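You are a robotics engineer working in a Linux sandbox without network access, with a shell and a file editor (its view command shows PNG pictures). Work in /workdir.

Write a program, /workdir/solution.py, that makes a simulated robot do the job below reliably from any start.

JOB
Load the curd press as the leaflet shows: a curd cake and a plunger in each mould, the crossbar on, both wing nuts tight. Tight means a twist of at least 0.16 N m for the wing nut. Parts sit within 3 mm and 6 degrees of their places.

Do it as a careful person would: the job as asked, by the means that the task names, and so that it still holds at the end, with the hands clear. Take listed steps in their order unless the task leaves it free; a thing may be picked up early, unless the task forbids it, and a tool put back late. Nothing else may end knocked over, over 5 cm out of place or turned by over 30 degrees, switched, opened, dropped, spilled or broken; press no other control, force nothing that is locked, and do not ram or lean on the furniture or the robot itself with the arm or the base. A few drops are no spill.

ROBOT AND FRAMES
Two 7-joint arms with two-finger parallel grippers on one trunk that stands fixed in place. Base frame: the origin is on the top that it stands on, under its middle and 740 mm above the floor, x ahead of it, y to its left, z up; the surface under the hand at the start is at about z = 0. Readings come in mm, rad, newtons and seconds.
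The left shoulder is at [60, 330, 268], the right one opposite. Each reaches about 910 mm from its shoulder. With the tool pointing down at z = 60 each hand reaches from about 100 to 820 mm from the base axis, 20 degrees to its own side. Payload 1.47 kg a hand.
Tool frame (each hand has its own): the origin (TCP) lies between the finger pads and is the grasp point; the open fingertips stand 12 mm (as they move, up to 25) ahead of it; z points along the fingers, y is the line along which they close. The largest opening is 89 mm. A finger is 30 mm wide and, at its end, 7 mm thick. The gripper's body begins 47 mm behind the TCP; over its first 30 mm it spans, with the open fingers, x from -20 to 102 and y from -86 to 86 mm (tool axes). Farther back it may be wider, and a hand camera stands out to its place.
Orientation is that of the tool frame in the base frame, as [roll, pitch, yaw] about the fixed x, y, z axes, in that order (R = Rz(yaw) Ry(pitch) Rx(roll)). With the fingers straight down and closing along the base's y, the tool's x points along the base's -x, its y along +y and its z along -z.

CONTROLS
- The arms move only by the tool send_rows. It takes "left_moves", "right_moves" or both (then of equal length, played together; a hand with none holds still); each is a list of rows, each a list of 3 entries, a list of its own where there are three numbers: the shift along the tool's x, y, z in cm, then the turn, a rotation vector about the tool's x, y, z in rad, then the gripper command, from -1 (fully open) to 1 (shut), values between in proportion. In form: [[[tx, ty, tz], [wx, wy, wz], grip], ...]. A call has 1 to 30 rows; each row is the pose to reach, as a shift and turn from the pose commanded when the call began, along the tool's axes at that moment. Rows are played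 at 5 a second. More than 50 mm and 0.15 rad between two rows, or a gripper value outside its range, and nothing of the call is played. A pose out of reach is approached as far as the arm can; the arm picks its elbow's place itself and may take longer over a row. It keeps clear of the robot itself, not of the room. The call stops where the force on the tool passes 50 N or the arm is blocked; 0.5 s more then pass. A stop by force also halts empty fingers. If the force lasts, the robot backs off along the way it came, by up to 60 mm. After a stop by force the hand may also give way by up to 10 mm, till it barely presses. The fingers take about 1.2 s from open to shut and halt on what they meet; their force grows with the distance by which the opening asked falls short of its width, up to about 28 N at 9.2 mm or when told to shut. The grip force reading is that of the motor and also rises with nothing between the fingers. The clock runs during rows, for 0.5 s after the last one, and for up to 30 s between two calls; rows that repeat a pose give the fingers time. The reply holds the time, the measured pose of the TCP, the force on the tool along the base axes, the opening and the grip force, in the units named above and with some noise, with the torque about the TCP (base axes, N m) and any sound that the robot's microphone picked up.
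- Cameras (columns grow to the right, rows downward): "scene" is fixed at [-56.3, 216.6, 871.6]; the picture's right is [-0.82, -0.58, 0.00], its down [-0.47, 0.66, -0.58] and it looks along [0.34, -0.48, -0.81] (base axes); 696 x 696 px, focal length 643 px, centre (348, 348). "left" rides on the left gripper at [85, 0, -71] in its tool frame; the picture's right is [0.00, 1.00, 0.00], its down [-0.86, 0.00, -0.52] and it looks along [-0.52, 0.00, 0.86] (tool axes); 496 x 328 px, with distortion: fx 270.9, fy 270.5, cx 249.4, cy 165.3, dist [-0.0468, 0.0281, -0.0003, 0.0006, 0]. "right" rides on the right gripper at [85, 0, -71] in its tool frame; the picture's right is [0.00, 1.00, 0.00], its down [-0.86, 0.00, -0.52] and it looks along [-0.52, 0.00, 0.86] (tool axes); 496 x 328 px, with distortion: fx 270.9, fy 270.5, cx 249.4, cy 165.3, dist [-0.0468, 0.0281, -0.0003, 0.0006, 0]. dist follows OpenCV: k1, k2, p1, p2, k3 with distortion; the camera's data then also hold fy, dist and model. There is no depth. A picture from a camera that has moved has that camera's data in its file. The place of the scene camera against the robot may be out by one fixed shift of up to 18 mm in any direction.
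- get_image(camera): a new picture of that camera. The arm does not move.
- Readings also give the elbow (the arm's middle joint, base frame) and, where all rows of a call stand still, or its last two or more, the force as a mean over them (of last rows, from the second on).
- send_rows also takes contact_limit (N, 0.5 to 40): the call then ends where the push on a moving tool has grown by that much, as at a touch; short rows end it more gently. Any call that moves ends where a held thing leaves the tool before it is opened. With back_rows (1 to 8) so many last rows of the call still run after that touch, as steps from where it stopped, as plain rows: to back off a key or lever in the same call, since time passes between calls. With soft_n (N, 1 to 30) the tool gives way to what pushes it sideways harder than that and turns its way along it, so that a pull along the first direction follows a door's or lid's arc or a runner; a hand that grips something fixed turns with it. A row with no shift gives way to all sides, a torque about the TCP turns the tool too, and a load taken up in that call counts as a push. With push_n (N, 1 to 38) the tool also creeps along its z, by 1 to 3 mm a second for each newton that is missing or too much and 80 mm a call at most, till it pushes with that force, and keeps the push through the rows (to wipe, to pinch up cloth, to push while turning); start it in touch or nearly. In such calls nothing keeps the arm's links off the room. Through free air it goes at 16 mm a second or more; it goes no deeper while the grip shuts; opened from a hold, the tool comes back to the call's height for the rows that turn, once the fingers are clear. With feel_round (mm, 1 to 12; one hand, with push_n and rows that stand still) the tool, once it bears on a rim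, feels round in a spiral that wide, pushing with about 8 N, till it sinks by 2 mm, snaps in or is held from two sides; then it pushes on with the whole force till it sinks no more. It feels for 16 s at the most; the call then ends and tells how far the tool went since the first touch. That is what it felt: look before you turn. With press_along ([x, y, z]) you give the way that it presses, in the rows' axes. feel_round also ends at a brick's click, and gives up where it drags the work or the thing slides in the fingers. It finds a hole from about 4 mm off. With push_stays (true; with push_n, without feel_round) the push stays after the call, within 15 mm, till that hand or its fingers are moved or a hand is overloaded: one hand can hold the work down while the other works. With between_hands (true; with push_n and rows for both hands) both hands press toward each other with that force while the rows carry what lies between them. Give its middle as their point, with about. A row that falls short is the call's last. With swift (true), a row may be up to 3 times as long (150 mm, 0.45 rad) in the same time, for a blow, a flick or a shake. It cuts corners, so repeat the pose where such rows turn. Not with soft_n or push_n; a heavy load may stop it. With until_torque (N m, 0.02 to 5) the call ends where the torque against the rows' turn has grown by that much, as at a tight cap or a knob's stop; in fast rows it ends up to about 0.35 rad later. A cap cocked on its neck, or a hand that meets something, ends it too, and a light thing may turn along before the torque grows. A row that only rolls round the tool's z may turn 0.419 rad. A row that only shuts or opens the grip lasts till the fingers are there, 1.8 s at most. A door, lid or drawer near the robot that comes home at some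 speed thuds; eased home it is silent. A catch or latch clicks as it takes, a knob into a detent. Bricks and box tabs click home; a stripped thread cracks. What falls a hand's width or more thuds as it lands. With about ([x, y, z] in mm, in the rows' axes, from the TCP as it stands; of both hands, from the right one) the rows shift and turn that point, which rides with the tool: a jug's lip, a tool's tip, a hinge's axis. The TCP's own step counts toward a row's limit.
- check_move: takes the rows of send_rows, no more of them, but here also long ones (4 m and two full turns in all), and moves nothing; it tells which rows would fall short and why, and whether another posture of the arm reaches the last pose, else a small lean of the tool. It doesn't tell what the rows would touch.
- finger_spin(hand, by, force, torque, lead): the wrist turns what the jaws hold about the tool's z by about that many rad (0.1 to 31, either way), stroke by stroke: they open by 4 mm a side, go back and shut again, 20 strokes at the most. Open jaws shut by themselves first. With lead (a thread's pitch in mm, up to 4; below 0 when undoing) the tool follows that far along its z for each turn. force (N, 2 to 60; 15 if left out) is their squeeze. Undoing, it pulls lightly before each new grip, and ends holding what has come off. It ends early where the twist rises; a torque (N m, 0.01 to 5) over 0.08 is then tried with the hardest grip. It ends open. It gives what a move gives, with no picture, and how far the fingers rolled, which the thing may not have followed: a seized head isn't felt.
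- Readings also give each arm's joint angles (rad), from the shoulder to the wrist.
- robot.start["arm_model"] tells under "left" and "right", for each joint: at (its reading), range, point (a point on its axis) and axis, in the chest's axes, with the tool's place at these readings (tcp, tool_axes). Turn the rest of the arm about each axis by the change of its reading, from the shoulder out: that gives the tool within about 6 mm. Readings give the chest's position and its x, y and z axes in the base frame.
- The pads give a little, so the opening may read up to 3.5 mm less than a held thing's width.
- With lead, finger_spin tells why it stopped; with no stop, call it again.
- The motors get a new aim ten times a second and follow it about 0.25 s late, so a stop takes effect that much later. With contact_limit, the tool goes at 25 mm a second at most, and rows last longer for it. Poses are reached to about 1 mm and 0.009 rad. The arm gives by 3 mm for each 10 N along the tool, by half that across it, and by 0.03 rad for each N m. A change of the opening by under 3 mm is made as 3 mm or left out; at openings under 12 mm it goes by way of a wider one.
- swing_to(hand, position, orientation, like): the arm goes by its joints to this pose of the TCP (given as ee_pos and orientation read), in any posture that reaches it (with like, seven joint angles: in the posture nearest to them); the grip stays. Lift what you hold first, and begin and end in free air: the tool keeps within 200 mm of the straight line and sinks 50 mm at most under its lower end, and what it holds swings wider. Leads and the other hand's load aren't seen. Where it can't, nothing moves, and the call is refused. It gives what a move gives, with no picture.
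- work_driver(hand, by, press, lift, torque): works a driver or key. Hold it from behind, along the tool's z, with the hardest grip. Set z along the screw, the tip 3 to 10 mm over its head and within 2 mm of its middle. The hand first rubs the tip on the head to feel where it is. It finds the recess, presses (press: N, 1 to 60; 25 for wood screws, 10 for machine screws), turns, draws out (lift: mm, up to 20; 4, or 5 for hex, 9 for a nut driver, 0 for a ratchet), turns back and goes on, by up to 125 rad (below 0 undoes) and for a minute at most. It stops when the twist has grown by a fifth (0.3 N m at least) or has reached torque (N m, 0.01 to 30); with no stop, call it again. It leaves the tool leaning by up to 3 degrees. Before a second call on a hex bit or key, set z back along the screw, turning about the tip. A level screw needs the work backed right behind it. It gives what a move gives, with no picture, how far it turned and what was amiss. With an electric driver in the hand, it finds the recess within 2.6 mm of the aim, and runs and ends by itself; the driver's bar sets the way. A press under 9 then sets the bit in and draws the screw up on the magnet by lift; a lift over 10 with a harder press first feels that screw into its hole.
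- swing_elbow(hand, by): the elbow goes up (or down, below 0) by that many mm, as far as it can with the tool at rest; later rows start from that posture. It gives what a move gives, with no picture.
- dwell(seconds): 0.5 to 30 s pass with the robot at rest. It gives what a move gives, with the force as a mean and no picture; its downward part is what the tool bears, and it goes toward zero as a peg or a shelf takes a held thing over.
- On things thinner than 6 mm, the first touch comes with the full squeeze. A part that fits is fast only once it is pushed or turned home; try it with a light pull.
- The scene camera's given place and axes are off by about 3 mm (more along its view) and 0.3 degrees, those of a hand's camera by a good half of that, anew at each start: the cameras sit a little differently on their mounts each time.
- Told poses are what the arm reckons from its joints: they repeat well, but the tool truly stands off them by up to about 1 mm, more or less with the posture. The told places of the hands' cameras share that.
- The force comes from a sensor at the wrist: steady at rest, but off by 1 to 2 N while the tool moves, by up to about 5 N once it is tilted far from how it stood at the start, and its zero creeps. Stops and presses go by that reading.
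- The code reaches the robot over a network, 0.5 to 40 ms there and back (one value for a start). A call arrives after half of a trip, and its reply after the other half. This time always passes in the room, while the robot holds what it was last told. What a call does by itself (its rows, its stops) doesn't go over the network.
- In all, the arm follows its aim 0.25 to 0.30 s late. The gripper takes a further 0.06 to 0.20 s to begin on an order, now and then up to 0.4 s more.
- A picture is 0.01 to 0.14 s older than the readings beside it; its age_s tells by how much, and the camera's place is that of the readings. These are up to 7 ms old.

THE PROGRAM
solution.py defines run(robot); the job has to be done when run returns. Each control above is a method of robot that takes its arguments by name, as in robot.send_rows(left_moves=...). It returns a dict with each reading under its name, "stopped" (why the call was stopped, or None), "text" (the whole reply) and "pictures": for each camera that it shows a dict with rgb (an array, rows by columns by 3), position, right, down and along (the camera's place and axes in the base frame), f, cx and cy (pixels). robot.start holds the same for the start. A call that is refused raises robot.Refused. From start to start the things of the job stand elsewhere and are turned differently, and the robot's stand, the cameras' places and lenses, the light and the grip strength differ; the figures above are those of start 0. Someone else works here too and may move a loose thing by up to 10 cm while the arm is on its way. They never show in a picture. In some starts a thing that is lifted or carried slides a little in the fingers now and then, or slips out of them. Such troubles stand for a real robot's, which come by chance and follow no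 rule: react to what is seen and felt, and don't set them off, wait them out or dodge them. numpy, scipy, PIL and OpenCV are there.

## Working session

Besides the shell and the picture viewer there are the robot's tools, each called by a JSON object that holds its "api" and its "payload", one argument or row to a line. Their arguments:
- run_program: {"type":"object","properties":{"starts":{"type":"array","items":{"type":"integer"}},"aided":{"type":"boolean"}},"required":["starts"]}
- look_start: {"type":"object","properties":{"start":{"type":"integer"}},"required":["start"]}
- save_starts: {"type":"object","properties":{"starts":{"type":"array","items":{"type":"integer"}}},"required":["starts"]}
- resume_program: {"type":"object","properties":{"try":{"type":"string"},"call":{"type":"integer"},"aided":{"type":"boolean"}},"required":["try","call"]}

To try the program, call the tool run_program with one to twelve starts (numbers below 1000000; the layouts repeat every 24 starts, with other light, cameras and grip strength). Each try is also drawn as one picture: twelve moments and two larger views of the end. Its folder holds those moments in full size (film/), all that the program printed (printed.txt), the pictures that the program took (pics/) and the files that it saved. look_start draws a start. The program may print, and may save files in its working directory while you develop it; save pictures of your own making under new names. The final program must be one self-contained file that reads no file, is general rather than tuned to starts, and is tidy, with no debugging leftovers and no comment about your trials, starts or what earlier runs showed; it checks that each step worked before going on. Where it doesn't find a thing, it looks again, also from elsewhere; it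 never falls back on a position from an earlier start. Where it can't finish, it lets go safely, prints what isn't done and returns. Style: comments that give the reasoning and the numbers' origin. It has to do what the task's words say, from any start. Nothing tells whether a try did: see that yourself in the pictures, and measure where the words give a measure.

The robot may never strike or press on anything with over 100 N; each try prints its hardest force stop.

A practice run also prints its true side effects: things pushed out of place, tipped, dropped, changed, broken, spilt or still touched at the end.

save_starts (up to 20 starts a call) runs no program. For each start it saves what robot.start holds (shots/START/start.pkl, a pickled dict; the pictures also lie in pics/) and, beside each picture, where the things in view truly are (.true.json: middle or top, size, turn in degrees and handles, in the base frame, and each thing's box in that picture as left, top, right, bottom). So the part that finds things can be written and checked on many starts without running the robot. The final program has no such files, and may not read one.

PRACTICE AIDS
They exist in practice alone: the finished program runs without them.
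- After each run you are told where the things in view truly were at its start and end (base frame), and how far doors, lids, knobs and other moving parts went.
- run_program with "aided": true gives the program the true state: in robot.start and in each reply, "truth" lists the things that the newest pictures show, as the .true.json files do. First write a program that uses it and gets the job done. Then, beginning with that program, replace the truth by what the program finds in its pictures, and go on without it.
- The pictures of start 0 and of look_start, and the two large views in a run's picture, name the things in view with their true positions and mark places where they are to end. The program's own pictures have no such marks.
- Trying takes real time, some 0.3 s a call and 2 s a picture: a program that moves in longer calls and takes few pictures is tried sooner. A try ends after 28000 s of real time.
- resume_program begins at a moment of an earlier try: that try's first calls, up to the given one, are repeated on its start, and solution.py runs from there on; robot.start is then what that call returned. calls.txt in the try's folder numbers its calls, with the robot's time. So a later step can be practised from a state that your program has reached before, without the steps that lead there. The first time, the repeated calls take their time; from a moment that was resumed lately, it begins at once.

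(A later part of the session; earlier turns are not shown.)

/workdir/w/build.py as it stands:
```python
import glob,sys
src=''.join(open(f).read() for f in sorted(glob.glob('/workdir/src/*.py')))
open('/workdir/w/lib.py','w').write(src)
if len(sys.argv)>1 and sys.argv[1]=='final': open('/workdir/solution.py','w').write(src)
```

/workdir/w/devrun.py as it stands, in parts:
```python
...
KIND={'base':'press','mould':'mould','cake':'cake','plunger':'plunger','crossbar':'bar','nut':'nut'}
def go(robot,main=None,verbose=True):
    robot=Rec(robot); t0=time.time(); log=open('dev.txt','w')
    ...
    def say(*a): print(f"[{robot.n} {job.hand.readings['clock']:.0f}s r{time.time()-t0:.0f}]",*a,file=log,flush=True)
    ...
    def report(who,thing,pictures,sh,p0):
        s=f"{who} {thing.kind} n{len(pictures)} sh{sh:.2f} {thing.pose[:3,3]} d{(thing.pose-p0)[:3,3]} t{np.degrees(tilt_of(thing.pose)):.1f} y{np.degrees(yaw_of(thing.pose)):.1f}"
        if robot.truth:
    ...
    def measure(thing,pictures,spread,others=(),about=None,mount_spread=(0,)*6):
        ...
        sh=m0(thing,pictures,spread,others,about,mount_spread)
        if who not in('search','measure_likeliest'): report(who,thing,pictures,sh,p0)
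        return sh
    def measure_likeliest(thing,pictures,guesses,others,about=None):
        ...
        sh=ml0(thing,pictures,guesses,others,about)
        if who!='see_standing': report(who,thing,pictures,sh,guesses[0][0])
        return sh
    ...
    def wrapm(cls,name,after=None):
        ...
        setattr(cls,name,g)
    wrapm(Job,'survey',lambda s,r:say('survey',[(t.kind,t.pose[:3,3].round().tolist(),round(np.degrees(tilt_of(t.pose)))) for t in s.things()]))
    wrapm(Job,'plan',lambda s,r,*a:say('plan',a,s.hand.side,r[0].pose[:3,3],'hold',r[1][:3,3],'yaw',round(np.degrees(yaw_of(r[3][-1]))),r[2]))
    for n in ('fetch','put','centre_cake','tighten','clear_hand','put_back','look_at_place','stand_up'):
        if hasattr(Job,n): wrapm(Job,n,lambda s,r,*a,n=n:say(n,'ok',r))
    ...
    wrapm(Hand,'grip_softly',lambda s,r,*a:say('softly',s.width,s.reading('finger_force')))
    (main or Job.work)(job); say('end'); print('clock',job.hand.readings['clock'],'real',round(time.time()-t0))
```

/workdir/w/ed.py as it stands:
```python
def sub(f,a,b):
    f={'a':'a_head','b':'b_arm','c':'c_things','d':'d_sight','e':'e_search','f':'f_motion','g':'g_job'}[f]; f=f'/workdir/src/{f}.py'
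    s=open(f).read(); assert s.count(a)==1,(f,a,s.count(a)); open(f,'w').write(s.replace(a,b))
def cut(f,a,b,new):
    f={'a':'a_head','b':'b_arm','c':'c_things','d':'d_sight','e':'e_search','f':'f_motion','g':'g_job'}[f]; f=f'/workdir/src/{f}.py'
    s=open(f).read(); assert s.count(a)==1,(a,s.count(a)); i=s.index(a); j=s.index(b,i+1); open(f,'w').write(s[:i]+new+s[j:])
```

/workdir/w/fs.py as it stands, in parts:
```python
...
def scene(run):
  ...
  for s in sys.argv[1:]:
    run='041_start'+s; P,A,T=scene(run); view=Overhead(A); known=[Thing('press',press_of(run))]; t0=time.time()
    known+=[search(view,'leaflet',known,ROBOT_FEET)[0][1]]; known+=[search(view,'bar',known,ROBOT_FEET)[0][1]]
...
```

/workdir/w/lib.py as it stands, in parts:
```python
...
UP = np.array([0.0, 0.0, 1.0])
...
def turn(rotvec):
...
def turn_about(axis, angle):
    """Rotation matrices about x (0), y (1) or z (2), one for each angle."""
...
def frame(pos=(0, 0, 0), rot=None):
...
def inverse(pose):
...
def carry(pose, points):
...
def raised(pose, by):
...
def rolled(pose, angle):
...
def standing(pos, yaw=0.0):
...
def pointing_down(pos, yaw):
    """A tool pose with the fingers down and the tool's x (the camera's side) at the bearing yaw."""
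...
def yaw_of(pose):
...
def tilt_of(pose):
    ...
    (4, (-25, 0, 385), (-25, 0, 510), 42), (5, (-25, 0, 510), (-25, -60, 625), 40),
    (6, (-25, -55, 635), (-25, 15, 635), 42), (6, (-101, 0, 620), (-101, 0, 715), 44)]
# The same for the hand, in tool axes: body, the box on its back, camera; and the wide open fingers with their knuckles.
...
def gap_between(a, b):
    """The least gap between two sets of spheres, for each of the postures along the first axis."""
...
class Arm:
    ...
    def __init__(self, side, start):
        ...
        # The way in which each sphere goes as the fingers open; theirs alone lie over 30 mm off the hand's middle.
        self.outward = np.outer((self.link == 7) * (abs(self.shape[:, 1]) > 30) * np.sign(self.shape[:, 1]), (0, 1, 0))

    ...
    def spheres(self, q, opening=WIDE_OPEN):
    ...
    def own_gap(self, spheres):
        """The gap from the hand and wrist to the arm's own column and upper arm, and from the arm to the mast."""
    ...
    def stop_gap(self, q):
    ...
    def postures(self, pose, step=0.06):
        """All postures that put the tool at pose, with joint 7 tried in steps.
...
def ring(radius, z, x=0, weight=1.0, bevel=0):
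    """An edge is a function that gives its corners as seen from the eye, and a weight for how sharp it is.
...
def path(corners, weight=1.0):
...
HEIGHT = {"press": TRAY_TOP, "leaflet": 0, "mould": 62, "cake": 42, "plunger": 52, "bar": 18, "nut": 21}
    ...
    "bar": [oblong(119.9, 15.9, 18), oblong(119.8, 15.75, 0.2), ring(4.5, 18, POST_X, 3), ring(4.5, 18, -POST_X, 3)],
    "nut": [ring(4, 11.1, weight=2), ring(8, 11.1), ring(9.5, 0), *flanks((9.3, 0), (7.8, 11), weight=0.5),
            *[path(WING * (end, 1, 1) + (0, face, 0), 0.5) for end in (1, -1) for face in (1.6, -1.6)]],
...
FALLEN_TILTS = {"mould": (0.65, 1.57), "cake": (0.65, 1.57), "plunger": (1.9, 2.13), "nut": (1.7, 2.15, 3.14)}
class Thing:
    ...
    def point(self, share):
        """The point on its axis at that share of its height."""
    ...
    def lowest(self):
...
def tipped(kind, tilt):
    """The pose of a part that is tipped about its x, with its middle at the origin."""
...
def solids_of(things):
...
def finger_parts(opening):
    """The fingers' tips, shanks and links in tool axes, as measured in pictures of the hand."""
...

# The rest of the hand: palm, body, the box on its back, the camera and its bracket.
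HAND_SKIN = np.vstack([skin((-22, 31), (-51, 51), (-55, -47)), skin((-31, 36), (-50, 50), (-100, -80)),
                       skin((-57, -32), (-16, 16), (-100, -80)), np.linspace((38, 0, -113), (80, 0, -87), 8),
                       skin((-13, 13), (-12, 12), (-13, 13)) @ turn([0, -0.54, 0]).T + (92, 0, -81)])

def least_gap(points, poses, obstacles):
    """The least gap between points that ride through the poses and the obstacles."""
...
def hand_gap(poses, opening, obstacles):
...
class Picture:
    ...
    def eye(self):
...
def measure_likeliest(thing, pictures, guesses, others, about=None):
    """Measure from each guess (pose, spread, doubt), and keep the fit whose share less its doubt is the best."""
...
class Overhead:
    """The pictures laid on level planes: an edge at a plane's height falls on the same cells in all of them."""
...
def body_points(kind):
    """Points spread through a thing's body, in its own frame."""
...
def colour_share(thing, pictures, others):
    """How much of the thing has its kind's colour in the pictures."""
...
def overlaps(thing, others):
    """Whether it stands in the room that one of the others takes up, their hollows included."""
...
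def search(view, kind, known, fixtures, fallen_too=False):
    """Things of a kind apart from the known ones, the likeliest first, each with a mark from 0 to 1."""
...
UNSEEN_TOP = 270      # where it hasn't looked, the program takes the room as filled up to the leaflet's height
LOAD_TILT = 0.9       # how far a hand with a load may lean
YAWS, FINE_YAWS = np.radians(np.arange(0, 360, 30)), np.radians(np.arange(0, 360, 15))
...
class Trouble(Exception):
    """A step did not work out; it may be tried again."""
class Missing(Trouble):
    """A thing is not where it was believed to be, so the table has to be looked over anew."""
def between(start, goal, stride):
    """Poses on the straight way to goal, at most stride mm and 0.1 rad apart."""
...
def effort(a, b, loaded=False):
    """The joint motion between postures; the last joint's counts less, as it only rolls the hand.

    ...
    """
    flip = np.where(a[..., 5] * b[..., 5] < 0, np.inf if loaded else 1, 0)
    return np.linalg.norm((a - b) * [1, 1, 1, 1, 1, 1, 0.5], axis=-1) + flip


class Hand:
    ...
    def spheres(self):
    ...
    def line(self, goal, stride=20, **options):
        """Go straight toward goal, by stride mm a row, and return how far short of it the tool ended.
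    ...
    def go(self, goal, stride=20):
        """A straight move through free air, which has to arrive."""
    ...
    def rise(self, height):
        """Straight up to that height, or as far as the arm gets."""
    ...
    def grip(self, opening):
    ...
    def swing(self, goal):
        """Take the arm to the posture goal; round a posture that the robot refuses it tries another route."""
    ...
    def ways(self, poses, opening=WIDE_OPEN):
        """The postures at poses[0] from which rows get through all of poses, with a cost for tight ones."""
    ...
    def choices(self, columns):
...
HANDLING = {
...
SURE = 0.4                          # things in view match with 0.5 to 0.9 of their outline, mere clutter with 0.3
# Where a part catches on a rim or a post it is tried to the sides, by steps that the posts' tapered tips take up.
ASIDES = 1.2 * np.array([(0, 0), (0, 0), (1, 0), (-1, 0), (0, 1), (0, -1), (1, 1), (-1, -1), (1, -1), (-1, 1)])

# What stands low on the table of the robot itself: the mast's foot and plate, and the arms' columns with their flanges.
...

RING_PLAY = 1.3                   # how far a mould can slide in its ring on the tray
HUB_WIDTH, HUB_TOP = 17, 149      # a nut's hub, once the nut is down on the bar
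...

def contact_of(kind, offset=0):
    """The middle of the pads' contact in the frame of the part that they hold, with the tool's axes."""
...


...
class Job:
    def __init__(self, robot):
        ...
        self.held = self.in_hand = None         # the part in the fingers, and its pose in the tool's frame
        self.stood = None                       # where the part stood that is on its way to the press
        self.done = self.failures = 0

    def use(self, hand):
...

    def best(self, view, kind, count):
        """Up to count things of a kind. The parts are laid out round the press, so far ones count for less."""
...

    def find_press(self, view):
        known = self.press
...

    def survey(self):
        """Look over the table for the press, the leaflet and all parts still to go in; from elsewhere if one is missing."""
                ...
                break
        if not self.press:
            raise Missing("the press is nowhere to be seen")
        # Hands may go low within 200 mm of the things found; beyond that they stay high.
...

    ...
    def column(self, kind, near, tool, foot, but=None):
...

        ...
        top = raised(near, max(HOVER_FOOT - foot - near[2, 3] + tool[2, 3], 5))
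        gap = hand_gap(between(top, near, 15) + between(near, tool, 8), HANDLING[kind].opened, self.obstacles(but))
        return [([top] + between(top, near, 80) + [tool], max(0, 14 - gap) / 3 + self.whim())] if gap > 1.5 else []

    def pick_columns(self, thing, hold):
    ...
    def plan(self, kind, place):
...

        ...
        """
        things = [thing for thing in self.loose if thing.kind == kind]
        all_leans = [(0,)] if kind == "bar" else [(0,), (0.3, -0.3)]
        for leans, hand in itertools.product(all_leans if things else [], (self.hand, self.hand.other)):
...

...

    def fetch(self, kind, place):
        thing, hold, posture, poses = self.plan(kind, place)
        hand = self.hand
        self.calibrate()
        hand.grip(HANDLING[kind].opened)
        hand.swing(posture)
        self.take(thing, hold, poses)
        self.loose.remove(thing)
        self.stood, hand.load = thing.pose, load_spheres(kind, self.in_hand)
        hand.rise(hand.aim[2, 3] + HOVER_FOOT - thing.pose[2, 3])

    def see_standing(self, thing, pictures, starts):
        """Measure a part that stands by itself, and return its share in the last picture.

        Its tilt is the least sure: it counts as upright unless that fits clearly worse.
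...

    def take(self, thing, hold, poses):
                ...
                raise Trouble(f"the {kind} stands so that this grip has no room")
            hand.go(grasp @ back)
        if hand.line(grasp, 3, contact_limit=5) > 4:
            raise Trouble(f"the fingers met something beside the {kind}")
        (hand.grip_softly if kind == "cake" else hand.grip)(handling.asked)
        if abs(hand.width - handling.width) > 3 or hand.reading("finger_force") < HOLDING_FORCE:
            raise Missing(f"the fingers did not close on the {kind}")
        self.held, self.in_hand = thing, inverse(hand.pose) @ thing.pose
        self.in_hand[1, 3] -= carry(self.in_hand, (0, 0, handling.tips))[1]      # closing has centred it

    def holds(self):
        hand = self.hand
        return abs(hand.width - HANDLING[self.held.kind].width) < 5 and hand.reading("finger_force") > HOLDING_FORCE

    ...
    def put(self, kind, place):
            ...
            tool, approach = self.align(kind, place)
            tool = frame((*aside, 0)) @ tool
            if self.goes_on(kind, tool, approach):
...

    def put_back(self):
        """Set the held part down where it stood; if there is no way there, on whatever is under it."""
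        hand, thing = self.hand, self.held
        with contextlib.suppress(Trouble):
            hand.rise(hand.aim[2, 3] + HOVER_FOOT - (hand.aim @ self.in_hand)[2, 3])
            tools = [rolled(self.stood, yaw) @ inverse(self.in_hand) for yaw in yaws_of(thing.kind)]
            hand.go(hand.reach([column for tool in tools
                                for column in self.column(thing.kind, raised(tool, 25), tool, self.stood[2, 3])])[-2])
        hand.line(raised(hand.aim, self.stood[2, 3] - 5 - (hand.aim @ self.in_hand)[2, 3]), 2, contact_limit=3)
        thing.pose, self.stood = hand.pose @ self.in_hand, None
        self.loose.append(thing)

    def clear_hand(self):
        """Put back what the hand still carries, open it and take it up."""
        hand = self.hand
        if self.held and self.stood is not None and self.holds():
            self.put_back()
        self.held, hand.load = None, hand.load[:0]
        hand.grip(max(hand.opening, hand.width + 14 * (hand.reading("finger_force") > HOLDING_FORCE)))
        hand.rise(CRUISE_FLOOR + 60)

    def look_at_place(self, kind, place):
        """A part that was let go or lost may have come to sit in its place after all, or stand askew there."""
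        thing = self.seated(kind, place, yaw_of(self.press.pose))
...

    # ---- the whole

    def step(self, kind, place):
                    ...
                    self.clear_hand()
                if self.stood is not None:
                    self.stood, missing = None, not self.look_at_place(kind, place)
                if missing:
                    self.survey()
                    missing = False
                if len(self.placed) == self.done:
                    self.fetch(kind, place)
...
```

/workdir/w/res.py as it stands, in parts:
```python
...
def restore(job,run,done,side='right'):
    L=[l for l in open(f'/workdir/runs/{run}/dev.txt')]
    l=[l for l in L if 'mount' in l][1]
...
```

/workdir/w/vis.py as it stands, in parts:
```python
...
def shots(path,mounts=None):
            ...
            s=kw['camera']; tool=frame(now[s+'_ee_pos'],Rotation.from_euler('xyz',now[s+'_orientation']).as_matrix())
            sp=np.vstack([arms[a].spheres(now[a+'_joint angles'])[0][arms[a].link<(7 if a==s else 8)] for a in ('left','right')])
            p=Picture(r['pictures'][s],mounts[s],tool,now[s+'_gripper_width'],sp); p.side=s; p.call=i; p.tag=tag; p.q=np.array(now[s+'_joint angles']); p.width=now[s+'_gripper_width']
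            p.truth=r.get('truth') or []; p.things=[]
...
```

View /workdir/w/a.png

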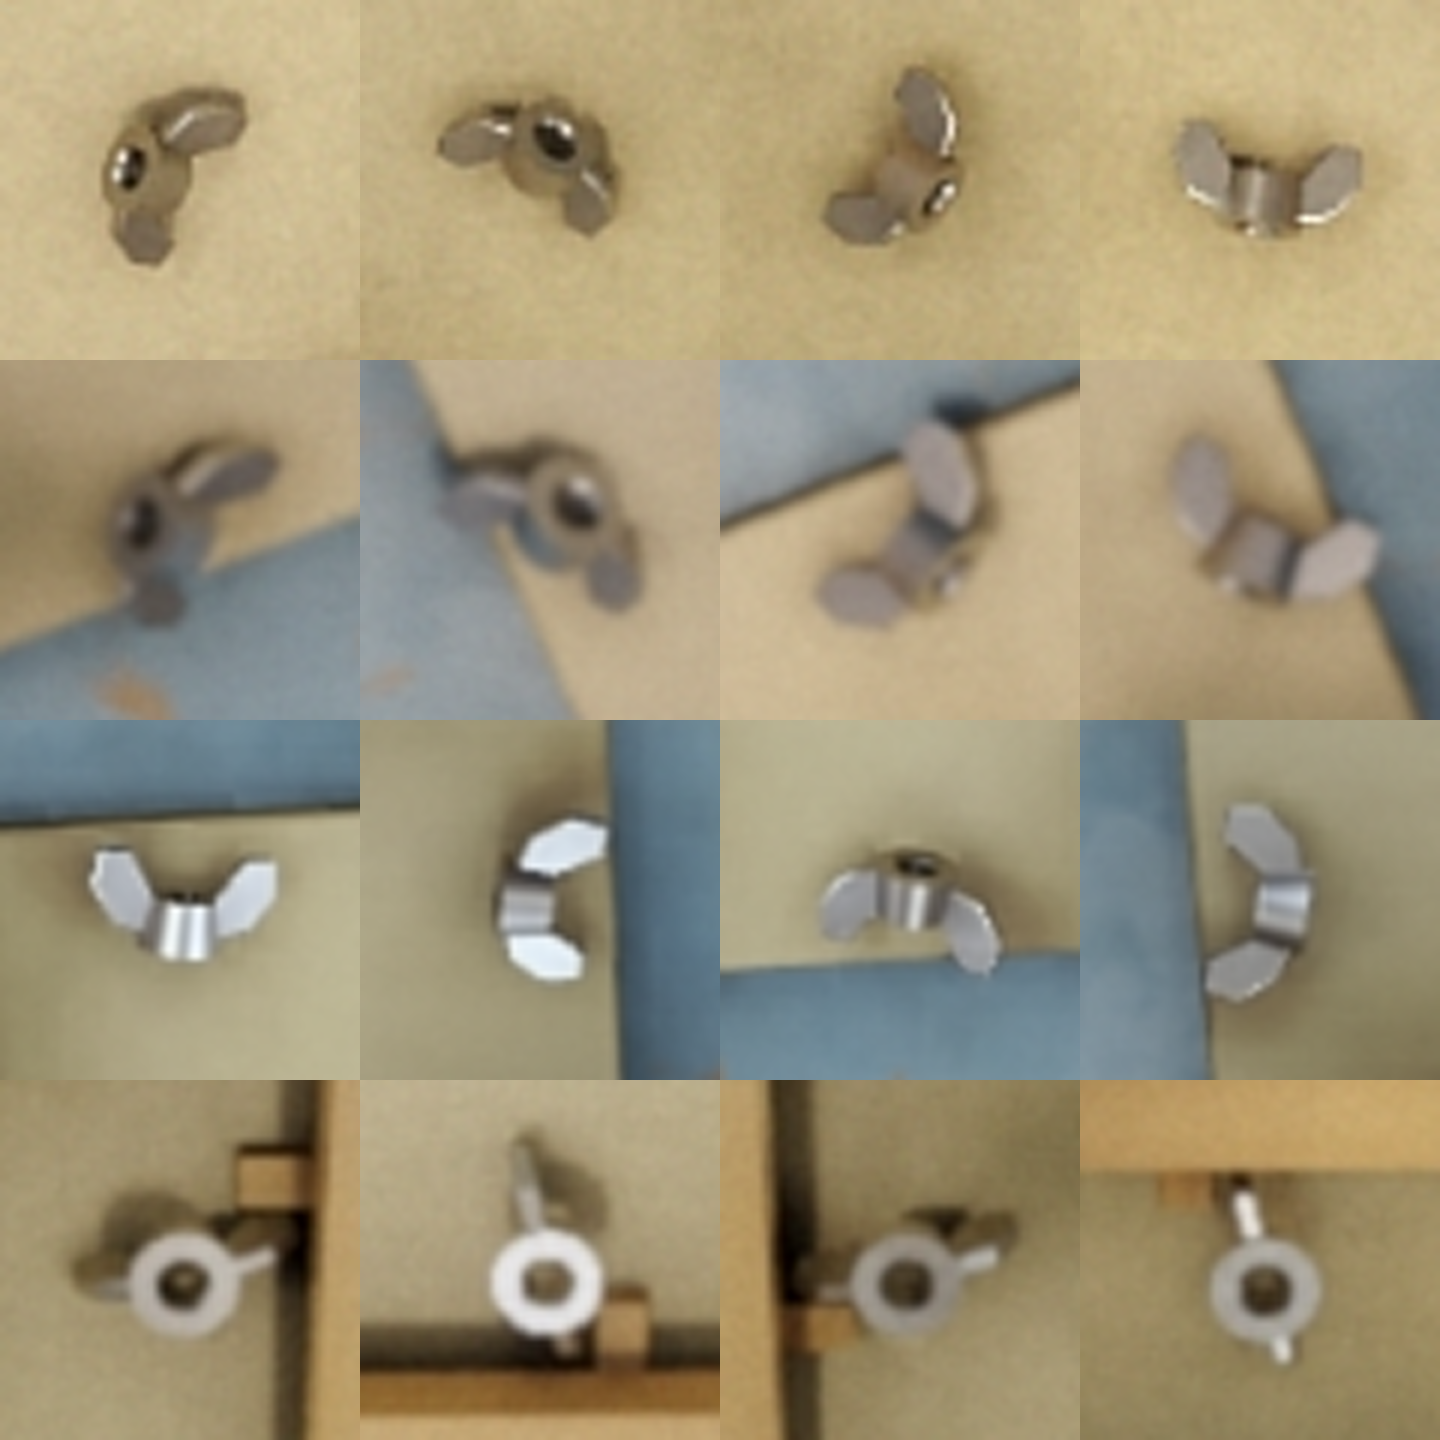

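```bash
cd /workdir/w && python3 - <<'E'
from ed import *
# arm model: the coaxial wrist belongs to the hand
sub('b',"""(6, (-25, -55, 635), (-25, 15, 635), 42), (6, (-101, 0, 620), (-101, 0, 715), 44)]""","""(6, (-25, -55, 635), (-25, 15, 635), 42), (7, (-101, 0, 620), (-101, 0, 715), 44)]""")
sub('b',"        self.outward = np.outer((self.link == 7) * (abs(self.shape[:, 1]) > 30)","        self.outward = np.outer((self.link == 7) * (abs(self.shape[:, 1]) > 30)")
sub('c',"""# The rest of the hand: palm, body, the box on its back, the camera and its bracket.
""","""# The rest of the hand: palm, body, the box on its back, the camera and its bracket, the wrist.
""")
sub('c',""" @ turn([0, -0.54, 0]).T + (92, 0, -81)])""",""" @ turn([0, -0.54, 0]).T + (92, 0, -81),
                       *[turn_about(2, np.arange(12) * np.pi / 6) @ (46, 0, z) for z in range(-260, -119, 20)]])""")
sub('c',""""nut": [ring(4, 11.1, weight=2), ring(8, 11.1), ring(9.5, 0),""",""""nut": [ring(4, 11.1, weight=2), ring(4.3, 0, weight=2), ring(8, 11.1), ring(9.5, 0),""")
sub('f',"LOAD_TILT = 0.9 ","LOAD_TILT = 1.1 ")

cut('g',"    def best(self","    def find_press(",'''    def best(self, view, kind, count, least=0.33, rivals=()):
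        """Up to count things of a kind. The parts are laid out round the press, so far ones count for less."""
        ranked = []
        for mark, thing in search(view, kind, self.things(), ROBOT_FEET, self.failures > 0) + list(rivals):
            if self.press:
                mark *= np.interp(np.linalg.norm((thing.pose - self.press.pose)[:2, 3]), (550, 750), (1, 0))
            ranked.append((mark - 0.15 * sum(np.linalg.norm(spot - thing.point(0.5)) < 12 for spot in self.refuted), thing))
        found = []
        for mark, thing in sorted(ranked, key=lambda pair: -pair[0]):
            if mark > least and not overlaps(thing, found):
                found.append(thing)
        return found[:count]

''')
cut('g',"    def survey(self)","        if not self.press:\n            raise Missing(\"the press is nowhere",'''    def survey(self, pictures=(), rivals=()):
        """Look over the table for the press, the leaflet and all parts still to go in.

        If one is missing, look from elsewhere and be less choosy: each part is seen closely before it is touched.
        """
        wanted, pictures = collections.Counter(kind for kind, _ in STEPS[len(self.placed):]), list(pictures)
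        for x, shift, least in ((270, 0, 0.33), (380, 90, 0.3), (190, -90, 0.25)):
            stations = [y + shift for y in (-500, -310, -120, 70, 260, 450)]
            stations = [y for y in stations if not self.press or abs(y - self.press.pose[1, 3]) < 420]
            for y in sorted(stations, reverse=self.hand.side == "left"):
                pictures += self.overview(np.array([x, y, 480]))
            if not pictures:
                continue
            view, self.loose = Overhead(pictures), []
            self.find_press(view)
            self.leaflet = self.leaflet or self.best(view, "leaflet", 1)
            # Large things first: they rule out their own edges as parts of smaller ones.
            for kind in sorted(wanted, key=("bar", "mould", "plunger", "cake", "nut").index):
                self.loose += self.best(view, kind, wanted[kind], least, [pair for pair in rivals if pair[1].kind == kind])
            if self.press and self.leaflet and len(self.loose) == wanted.total():
                break
''')
sub('g',"""        gap = hand_gap(between(top, near, 15) + between(near, tool, 8), HANDLING[kind].opened, self.obstacles(but))
""","""        gap = hand_gap(between(top, near, 15) + between(near, tool, 8), HANDLING[kind].opened, self.obstacles(but))
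        gap = min(gap, carry(tool, HAND_SKIN)[:, 2].min() - BOARD_TOP)
""")
sub('g',"RING_PLAY = 1.3 ","BOARD_TOP = 15                    # the parts lie on boards 10 mm thick, which aren't looked for\nRING_PLAY = 1.3 ")
sub('g',"things = [thing for thing in self.loose if thing.kind == kind]\n","things = [thing for thing in self.loose if thing.kind == kind and not thing.fallen]\n")
cut('g',"    def fetch(self","    def see_standing(",'''    def fetch(self, kind, place):
        # After a mishap any of them may lie: from afar, a nut on its wings looks like one that stands.
        for thing in [thing for thing in self.loose if thing.kind == kind != "bar" and (thing.fallen or self.failures)]:
            self.stand_up(thing)
        thing, hold, posture, poses = self.plan(kind, place)
        self.calibrate()
        self.hand.grip(HANDLING[kind].opened)
        self.hand.swing(posture)
        self.take(thing, hold, poses)
        if kind != "bar" and thing.tilt < 0.1 and thing.pose[2, 3] < BOARD_TOP:
            self.free_spots.append(thing.pose)
        self.lift()

''')
sub('g',"""            hand.go(grasp @ back)
        if hand.line(grasp, 3, contact_limit=5) > 4:
            raise Trouble(f"the fingers met something beside the {kind}")
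""","""            hand.go(grasp @ back)
        self.close_on(thing, grasp)

    def close_on(self, thing, grasp):
        hand, kind, handling = self.hand, thing.kind, HANDLING[thing.kind]
        short = hand.line(grasp, 3, contact_limit=5)
        if short > (12 if thing.fallen else 4):      # beside a fallen part the fingers may come down on a board
            raise Trouble(f"the fingers met something beside the {kind}")
        if short > 0.3:
            hand.go(raised(hand.aim, 1))
""")
sub('g',"""    def holds(self):""","""    def lift(self):
        hand, thing = self.hand, self.held
        self.loose.remove(thing)
        self.stood, hand.load = thing.pose, load_spheres(thing.kind, self.in_hand)
        hand.rise(hand.aim[2, 3] + HOVER_FOOT - thing.lowest())

    def holds(self):""")
sub('g',"""        self.stood = None                       # where the part stood that is on its way to the press
""","""        self.stood = None                       # where the part stood that is on its way to the press
        self.free_spots = []                    # where small parts have stood level, and so may be set down
""")
cut('g',"    def put_back(self)","    def clear_hand(",'''    def put_back(self):
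        """Set the held part down where one has stood, as upright as the hand has room for; failing that, right here."""
        hand, thing, columns = self.hand, self.held, []
        kind, obstacles, fingers = thing.kind, self.obstacles(), np.vstack(finger_parts(hand.width))
        needed = np.arctan2(self.in_hand[0, 2], -self.in_hand[2, 2])      # the lean that would stand it upright
        leans = np.unique([np.clip(needed, -most, most) for most in (0.3, 0.55, 0.8, 1.05)])
        spots = [self.stood] if kind == "bar" else self.free_spots
        for spot, lean, yaw in itertools.product(spots, leans, YAWS[::6] if kind == "bar" else YAWS):
            tool = pointing_down((0, 0, 0), yaw_of(spot) + yaw) @ frame(rot=turn_about(1, lean))
            part = Thing(kind, tool @ self.in_hand)
            tool[:3, 3] = spot[:3, 3] - (*part.point(0.5)[:2], min(part.lowest(), carry(tool, fingers)[:, 2].min()))
            if least_gap(body_points(kind), [tool @ self.in_hand], obstacles) > 8:
                columns += [(poses, cost + 12 * abs(needed - lean)) for poses, cost in self.column(kind, raised(tool, 30), tool, spot[2, 3])]
        with contextlib.suppress(Trouble):
            hand.rise(hand.aim[2, 3] + HOVER_FOOT - Thing(kind, hand.aim @ self.in_hand).lowest())
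            hand.go(hand.reach(columns)[-2])
        hand.line(raised(hand.aim, -3 - Thing(kind, hand.aim @ self.in_hand).lowest()), 2, contact_limit=3)
        thing.pose, self.stood = hand.pose @ self.in_hand, None
        if thing.tilt < 0.7:      # under its balance, so it tips onto its foot
            thing.pose = standing((*thing.point(0)[:2], thing.lowest()), yaw_of(thing.pose))
        self.loose.append(thing)

''')
cut('g',"    def look_at_place(self","    # ---- the whole",'''    def see_closely(self, thing):
        """Look at a loose part from all sides and try each way in which it may rest; forget it if it isn't there."""
        self.calibrate()
        kind, middle = thing.kind, thing.point(0.5)
        guesses = [(standing(middle, yaw) @ tipped(kind, tilt), spread_of(kind, 4, 0.15), 0)
                   for tilt in (0, *FALLEN_TILTS[kind]) for yaw in YAWS]
        if measure_likeliest(thing, self.look_round(middle), guesses, solids_of(self.things(thing))) < SURE:
            self.refuted.append(middle)
            self.loose.remove(thing)
        return thing in self.loose

    def fallen_columns(self, thing):
        """Ways down to a fallen part, leaning toward its top, with the fingers level to both sides of it.

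        Set down, it will need the rest of its tilt as a lean the other way: 1.05 rad are possible with the camera
        above the hand, and half of that with the camera below it.
        """
        kind, columns = thing.kind, []
        fingers = np.vstack(finger_parts(HANDLING[kind].width))
        pose = thing.pose if kind == "nut" else rolled(thing.pose, np.arctan2(-thing.pose[2, 0], thing.pose[2, 1]))
        ends = [pose, other_end_up(kind, pose)] if kind in ("mould", "cake") else [pose]
        for pose, lean, side in itertools.product(ends, (0, 0.3, 0.55, 0.8), (1, -1)):
            contact = standing(carry(pose, contact_of(kind)[:3, 3]), yaw_of(pose)) @ frame(rot=turn_about(0, lean))
            grasp = contact @ pointing_down((0, 0, 0), side * np.pi / 2) @ inverse(tcp_to_contact(kind))
            if carry(grasp, fingers)[:, 2].min() < thing.lowest():      # then the pads' lower corners feel for the floor
                grasp = grasp @ frame((10 * side * (lean > 0), 0, 0))
                grasp = raised(grasp, max(0, thing.lowest() - 2 - carry(grasp, fingers)[:, 2].min()))
            left = max(0, Thing(kind, pose).tilt - lean - (0.55 if side > 0 else 1.05))
            columns += [(poses, cost + 12 * left) for poses, cost in self.column(kind, raised(grasp, 55), grasp, thing.lowest(), thing)]
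        return columns

    def stand_up(self, thing):
        """See that a part stands. One that is upside down takes two goes."""
        for _ in range(3):
            if not (self.see_closely(thing) and thing.fallen):
                return
            columns = self.fallen_columns(thing)
            hand = next((hand for hand in (self.hand, self.hand.other) if len(self.use(hand).choices(columns)[0])), None)
            if not hand:
                return
            self.calibrate()
            hand.grip(HANDLING[thing.kind].opened)
            *_, near, grasp = hand.reach(columns)
            if thing.kind != "nut" and carry(inverse(thing.pose), grasp[:3, 3])[2] < HEIGHT[thing.kind] / 2:
                thing.pose = other_end_up(thing.kind, thing.pose)
            hand.go(near)
            self.close_on(thing, grasp)
            self.lift()
            self.clear_hand()
            if self.stood is not None:
                raise Missing(f"the {thing.kind} slipped out")

    def search_lost(self, kind, place):
        """Look where the part was lost, and in its place: it may have come to sit there after all, or stand askew.

        The press's own edges can pass for a part, so what is seen there has to beat what the survey finds elsewhere.
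        """
        thing, lost_at = self.seated(kind, place, yaw_of(self.press.pose)), self.hand.pose[:3, 3]
        pictures, others = self.look_round(thing.point(0)), solids_of(self.placed + [self.press])
        guesses = [(raised(rolled(thing.pose, yaw), lift), spread_of(kind, *spread), doubt) for yaw in YAWS[:6 if kind == "nut" else 1]
                   for lift, spread, doubt in [(0, (1.5, 0.03), 0)] + [(HANDLING[kind].enters * k, (4, 0.15), 0.15) for k in (0.5, 1)]]
        mark = measure_likeliest(thing, pictures, guesses, others) * colour_share(thing, pictures, others)
        seated = self.is_seated(thing, self.press.pose @ frame(place))
        if np.linalg.norm((lost_at - thing.point(0))[:2]) > 80:
            pictures += self.look_round(lost_at)
        self.survey(pictures, [(mark - (0.07 if seated else 0.2), thing)])
        if seated and thing in self.loose:
            self.loose.remove(thing)
            self.placed.append(self.seated(kind, place, yaw_of(thing.pose)))

''')
sub('g',"""                if self.stood is not None:
                    self.stood, missing = None, not self.look_at_place(kind, place)
                if missing:
                    self.survey()
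                    missing = False
""","""                if self.stood is not None:
                    self.search_lost(kind, place)
                elif missing:
                    self.survey()
                self.stood, missing = None, False
""")
sub('g','''def contact_of(''','''def other_end_up(kind, pose):
    """A mould's or cake's two ends are alike."""
    return pose @ frame((0, 0, HEIGHT[kind]), turn_about(1, np.pi))


def contact_of(''')
E
cd ..; python3 w/build.py; cat > w/fp.py <<'E'
# offline feasibility of standing up
from fs import *
from nutroom import hands
for s in sys.argv[1:]:
    run='041_start'+s; P,A,T=scene(run); C=[p for p in P.values() if p.tag=='close']; job=hands(run); job.press=Thing('press',press_of(run)); view=Overhead(A)
    job.failures=1
    job.leaflet=job.best(view,'leaflet',1)
    for k,n in (('bar',1),('mould',2),('plunger',2),('cake',2),('nut',2)): job.loose+=job.best(view,k,n)
    job.failures=0
    job.tall[:]=solids_of(job.leaflet); job.use=lambda hand:(setattr(job,'hand',hand),hand)[1]
    spots={}
    for l in open(f'/workdir/runs/{run}/dev.txt'):
        m=re.search(r"plan \('(\w+)'.*?\) (\w+) \[(.*?)\]",l)
        if m: v=np.array(m.group(3).split(),float); spots.setdefault(m.group(1),[]).append(standing((*v[:2],10 if v[2]>5 else 0)))
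    order=['mould','cake','plunger','bar','nut']; allthings=job.loose
    for th in [t for t in allthings if t.fallen]:
        k=th.kind; t0=time.time()
        job.loose=[t for t in allthings if t is th or not t.fallen and order.index(t.kind)>=order.index(k)]
        job.free_spots=[sp for kk,v in spots.items() if order.index(kk)<=order.index(k) for sp in v]
        cols=job.fallen_columns(th); out=f"{s} {k} t{np.degrees(th.tilt):.0f} {th.point(.5).round()} cols{len(cols)}"
        for h in (job.hand,job.hand.other):
            q,c,n=h.choices(cols)
            if len(q):
                i=c.argmin(); g=cols[n[i]][0][-1]; out+=f" {h.side} lean{tilt_of(g):.2f} cam{np.sign(g[2,0].round(2))} c{c[i]:.1f}"
                job.hand=h; job.readings=h.readings; h.readings[h.side+'_joint angles']=q[i]; h.readings[h.side+'_gripper_width']=HANDLING[k].width
                pose=th.pose
                if k!='nut' and carry(inverse(pose),g[:3,3])[2]<HEIGHT[k]/2: pose=other_end_up(k,pose)
                job.held,job.in_hand=th,inverse(g)@pose; job.loose.remove(th); h.load=load_spheres(k,job.in_hand); got=[]
                def reach(columns):
                    q,cost,number=h.choices(columns); cost=cost+effort(q,h.joints,True)
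                    if not np.isfinite(cost).any(): got.append(f'NONE of {len(columns)}'); raise KeyError
                    t=columns[number[cost.argmin()]][0][-1]; got.append(f"put lean{tilt_of(t):.2f} left{np.degrees(Thing(k,t@job.in_hand).tilt):.0f} c{cost.min():.1f} of {len(columns)}"); raise KeyError
                h.reach=reach; h.rise=lambda z:None
                try: job.put_back()
                except KeyError: pass
                out+=' '+got[0]; h.load=h.load[:0]; break
        print(out,round(time.time()-t0),'s',flush=True)
E
cd w; (python3 fp.py 0 3 5 9 > o1.txt 2>&1 & python3 fp.py 12 16 18 19 > o2.txt 2>&1; wait); cat o1.txt o2.txt
```

```text
0 mould t81 [ 348. -389.   33.] cols5 right lean0.00 cam0.0 c7.2 put lean0.55 left49 c11.7 of 31 2 s
0 plunger t109 [ 194. -519.   27.] cols6 right lean0.30 cam-1.0 c8.3 put lean0.80 left46 c11.1 of 214 10 s
0 plunger t121 [ 361. -489.   22.] cols2 right lean0.30 cam1.0 c15.2 put lean0.80 left58 c13.3 of 161 10 s
0 cake t90 [309. -28.  35.] cols0 0 s
0 nut t100 [323. -79.   8.] cols7 right lean0.55 cam-1.0 c1.7 put lean0.80 left22 c6.3 of 249 11 s
3 mould t91 [194.  44.  30.] cols14 right lean0.55 cam-1.0 c0.0 put lean1.00 left0 c3.4 of 44 3 s
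3 plunger t123 [ 280. -214.   22.] cols7 right lean0.55 cam-1.0 c6.6 put lean0.80 left46 c11.6 of 226 10 s
3 plunger t110 [ 365. -168.   20.] cols7 right lean0.55 cam-1.0 c3.9 put lean0.80 left33 c10.2 of 224 10 s
3 cake t92 [260. 399.  31.] cols7 left lean0.55 cam-1.0 c1.6 put lean1.05 left0 c3.3 of 86 5 s
3 nut t102 [321. 447.  26.] cols8 left lean0.55 cam-1.0 c2.1 put lean0.80 left24 c7.4 of 246 12 s
5 mould t91 [ 125. -427.   28.] cols7 right lean0.55 cam-1.0 c1.1 put lean1.01 left0 c2.0 of 36 3 s
5 plunger t112 [ 281. -507.   29.] cols6 right lean0.55 cam-1.0 c5.0 put lean0.80 left35 c9.4 of 169 8 s
5 nut t114 [460. -89.  26.] cols0 0 s
9 mould t38 [ 388. -388.   42.] cols4 right lean0.00 cam0.0 c2.7 put lean0.67 left0 c1.1 of 36 3 s
9 cake t90 [262.  78.  36.] cols15 right lean0.55 cam-1.0 c0.0 put lean1.01 left0 c2.4 of 87 5 s
9 nut t176 [195. -26.  20.] cols6 right lean0.55 cam-1.0 c21.9 put lean0.80 left99 c22.5 of 252 12 s
12 mould t80 [ 266. -410.   38.] cols0 0 s
12 plunger t110 [ 264. -585.   22.] cols0 0 s
12 nut t101 [199.  40.  18.] cols7 right lean0.55 cam-1.0 c2.0 put lean1.05 left9 c6.1 of 245 10 s
16 plunger t110 [ 163. -441.   31.] cols2 right lean0.00 cam0.0 c18.8 put lean0.80 left64 c16.7 of 128 10 s
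16 cake t90 [211. -69.  24.] cols3 right lean0.55 cam-1.0 c4.9 put lean1.03 left0 c2.6 of 123 8 s
16 cake t91 [161.  79.  32.] cols7 right lean0.30 cam-1.0 c6.3 put lean1.05 left12 c4.7 of 124 8 s
18 mould t90 [ 284. -308.   27.] cols7 right lean0.55 cam-1.0 c3.3 put lean1.01 left0 c1.5 of 42 4 s
18 plunger t110 [ 273. -498.   26.] cols0 0 s
18 cake t90 [ 369. -114.   24.] cols3 right lean0.00 cam0.0 c9.5 put lean1.05 left29 c13.0 of 110 8 s
19 mould t90 [ 376. -292.   28.] cols1 right lean0.00 cam0.0 c13.3 put lean0.55 left58 c13.9 of 40 2 s
19 plunger t124 [ 147. -565.   24.] cols7 right lean0.55 cam-1.0 c6.7 put lean1.05 left32 c8.4 of 229 10 s
19 cake t89 [248.  46.  38.] cols16 right lean0.55 cam-1.0 c0.0 put lean1.01 left0 c1.9 of 135 6 s
19 cake t89 [295. -33.  36.] cols15 right lean0.55 cam-1.0 c0.0 put lean1.04 left0 c1.9 of 134 6 s
19 nut t100 [310.  59.  28.] cols8 right lean0.55 cam-1.0 c1.7 put lean0.80 left22 c6.4 of 319 11 s
19 nut t100 [310. 102.   8.] cols7 right lean0.55 cam-1.0 c1.8 put lean1.05 left8 c6.0 of 319 11 s
```

```bash
cd /workdir/w && cat > t3.py <<'E'
from nutroom import *
job=hands('041_start3'); h=job.hand; arm=h.arm; L=arm.link
for lean in (0.8,1.05,-0.55):
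  for xy in ((260,-520),(280,20),(225,-140)):
    out=[]
    for yaw in YAWS:
        tool=pointing_down((*xy,55),yaw)@frame(rot=turn_about(1,lean))
        q=arm.postures(tool,0.12)
        if not len(q): out.append('  -  '); continue
        sp=arm.spheres(q); low=sp[...,2]-sp[...,3]
        g=np.array([arm.own_gap(sp)-20,500*(arm.stop_gap(q)-.04),gap_between(sp[:,L>=3],h.other.spheres)-20,low[:,(L==3)|(L==4)].min(1)-295,low[:,(L>=3)&(L<7)].min(1)-140])
        i=g.min(0).argmax(); n=len(h.ways([raised(tool,170),raised(tool,80),tool])[0])
        out.append(f"{g[:,i].min():.0f}{'ojbet'[g[:,i].argmin()]}/{n}")
    print(lean,xy,' '.join(out), 'cam up' if tool[2,0]>0 else 'cam low')
E
python3 t3.py
```

```text
0.8 (260, -520) 3e/4 55e/7 54e/7 50e/12 43e/12 43e/11 50e/13 54e/12 55e/8 37o/1 -5o/0 -11o/0 cam up
0.8 (280, 20) 31o/5 53e/9 51e/0 52e/13 44e/7 43e/12 36e/10 31e/8 24e/10 31e/9 34b/13 35b/12 cam up
0.8 (225, -140) 13j/0 -22o/0 -39o/0 4e/2 55o/6 55e/8 52e/13 46e/8 44e/8 51e/11 55e/8 12o/13 cam up
1.05 (260, -520) 1o/0 24e/4 20e/8 16e/5 10e/4 10e/3 15e/4 20e/7 24e/4 12e/0 -25o/0 -35o/0 cam up
1.05 (280, 20) -19o/0 26e/4 -7j/0 25e/3 16e/1 9e/4 -2e/0 -12e/0 -21e/0 -11e/0 -1e/0 11e/6 cam up
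1.05 (225, -140) 27e/1 -29o/0 -60o/0 -15o/0 26e/2 23e/5 18e/4 13e/3 12e/4 17e/5 21e/6 -39o/0 cam up
-0.55 (260, -520) 74e/22 73e/33 71e/42 48e/27 34o/5 28o/6 52e/17 59o/34 73e/27 74e/19 74e/22 74e/21 cam low
-0.55 (280, 20) 62e/19 60e/18 59e/17 60e/18 62e/16 63e/18 62e/27 64e/33 72e/19 60e/40 62e/34 63e/18 cam low
-0.55 (225, -140) 75e/29 75e/19 75e/16 75e/16 74e/27 63o/22 44e/7 10o/5 3o/4 50o/11 38o/31 73e/36 cam low
```

```bash
cd /workdir/w && python3 - <<'E'
from ed import *
sub('f',"flip = np.where(a[..., 5] * b[..., 5] < 0, np.inf","flip = np.where((a[..., 5] * b[..., 5] < 0) & (abs(a - b)[..., 5] > 1.7), np.inf")
sub('g',"cost + 12 * abs(needed - lean)","cost + 25 * abs(needed - lean)")
sub('g',"""# Where a part catches on a rim or a post it is tried to the sides, by steps that the posts' tapered tips take up.
ASIDES = 1.2 * np.array([(0, 0), (0, 0), (1, 0), (-1, 0), (0, 1), (0, -1), (1, 1), (-1, -1), (1, -1), (-1, 1)])
""","""# Where a part catches on a rim or a post it is tried to the sides, by steps that the posts' tapered tips take up;
# farther along the tool's x, which the camera judges less well, as it looks from that side.
ASIDES = 1.2 * np.array([(0, 0), (0, 0), (1, 0), (-1, 0), (0, 1), (0, -1), (2, 0), (-2, 0), (1, 1), (-1, -1), (1, -1), (-1, 1)])
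""")
sub('g',"tool = frame((*aside, 0)) @ tool","tool = frame(turn_about(2, yaw_of(tool)) @ (*aside, 0)) @ tool")
E
python3 - <<'E'
s=open('/workdir/w/devrun.py').read()
s=s.replace("def go(robot,main=None,verbose=True):","def go(robot,main=None,drops=0):")
s=s.replace("'look_at_place','stand_up'","'search_lost','stand_up','see_closely'")
s=s.replace("    (main or Job.work)(job)","""    lift0=Job.lift; plan={}
    def lift(self):
        lift0(self)
        if not drops or sys._getframe(1).f_code.co_name!='fetch': return
        if not plan:
            rng=plan['rng']=np.random.default_rng(int(abs(self.press.pose[0,3])*1e4)); plan['at']=list(rng.choice([0,1,2,3,4,5,7,8,7,8,6],drops,replace=False)); say('will drop',plan['at'])
        if self.done in plan['at']:
            plan['at']=[k for k in plan['at'] if k!=self.done]; rng=plan['rng']; h=self.hand; top=h.aim; kind,place=STEPS[self.done]
            a=rng.uniform(0,6.3); lean=rng.uniform(0.25,0.6)*(kind!='bar'); share=rng.uniform(0.1,1)*(rng.random()<.35); low=rng.uniform(0,90)*(share==0)
            pos=top[:3,3]+share*(carry(self.press.pose,place)-top[:3,3])*(1,1,0)-low*UP
            h.line(frame(pos,turn(lean*np.array([np.cos(a),np.sin(a),0]))@top[:3,:3])); old=h.opening; h.grip(HANDLING[kind].opened); h.rise(top[2,3]+10); h.line(frame((*h.aim[:2,3],top[2,3]),top[:3,:3])); h.grip(old)
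            say('DROPPED',kind,'share',round(share,2),h.pose[:3,3])
    Job.lift=lift
    (main or Job.work)(job)""")
s=s.replace("if who not in('search','measure_likeliest')","if who not in('search','measure_likeliest','<listcomp>')")
s=s.replace("t{np.degrees(tilt_of(thing.pose)):.1f}","t{np.degrees(thing.tilt):.1f}").replace("round(np.degrees(tilt_of(t.pose)))) for t in s.things()]","round(np.degrees(t.tilt))) for t in s.things()]")
s=s.replace("wrapm(Job,'survey',lambda s,r:","wrapm(Job,'survey',lambda s,r,*a:")
s=s.replace("if who!='see_standing': report","if who!='see_standing' and pictures: report")
open('/workdir/w/devrun.py','w').write(s)
E
cd ..; python3 w/build.py; python3 w/names.py; cat > solution.py <<'E'
import sys; sys.path.insert(0,'/workdir/w')
from devrun import go
def run(robot): go(robot,drops=2)
E
cp solution.py w/stub_drop.py; cd w; python3 - <<'E'
import lib, numpy as np
from lib import *
t=Thing('cake',np.eye(4)); print(measure_likeliest(t,[],[(np.eye(4),spread_of('cake',4,.1),0)],[]))
try: print(colour_share(t,[],[]))
except Exception as e: print('colour',e)
E
```

```text
unused local eye in lambda
unused local half_x in oblong
unused local half_y in oblong
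unused local z in oblong
unused local weight in flanks
unused local corners in flanks
unused local angle in corners
unused local eye in hidden
unused local points in least_gap
unused local level in __init__
unused local blur in measure
unused local yaws in guesses
unused local a in inside
unused local grip in play
unused local place in park
unused local but in things
unused local eye in overview
unused local point in look_round
unused local yaw in look_round
unused local shift in survey
unused local others in calibrate
unused local hold in pick_columns
unused local pose in pick_columns
unused local back in pick_columns
unused local number in plan
unused local needed in put_back
unused local left in fallen_columns
unused globals ['run']
unused methods []
unused attrs []
unknown self attrs []
long lines [(1017, 134), (1458, 135), (1583, 141), (1630, 136), (1661, 135), (1662, 135)]
0
colour need at least one array to concatenate
```

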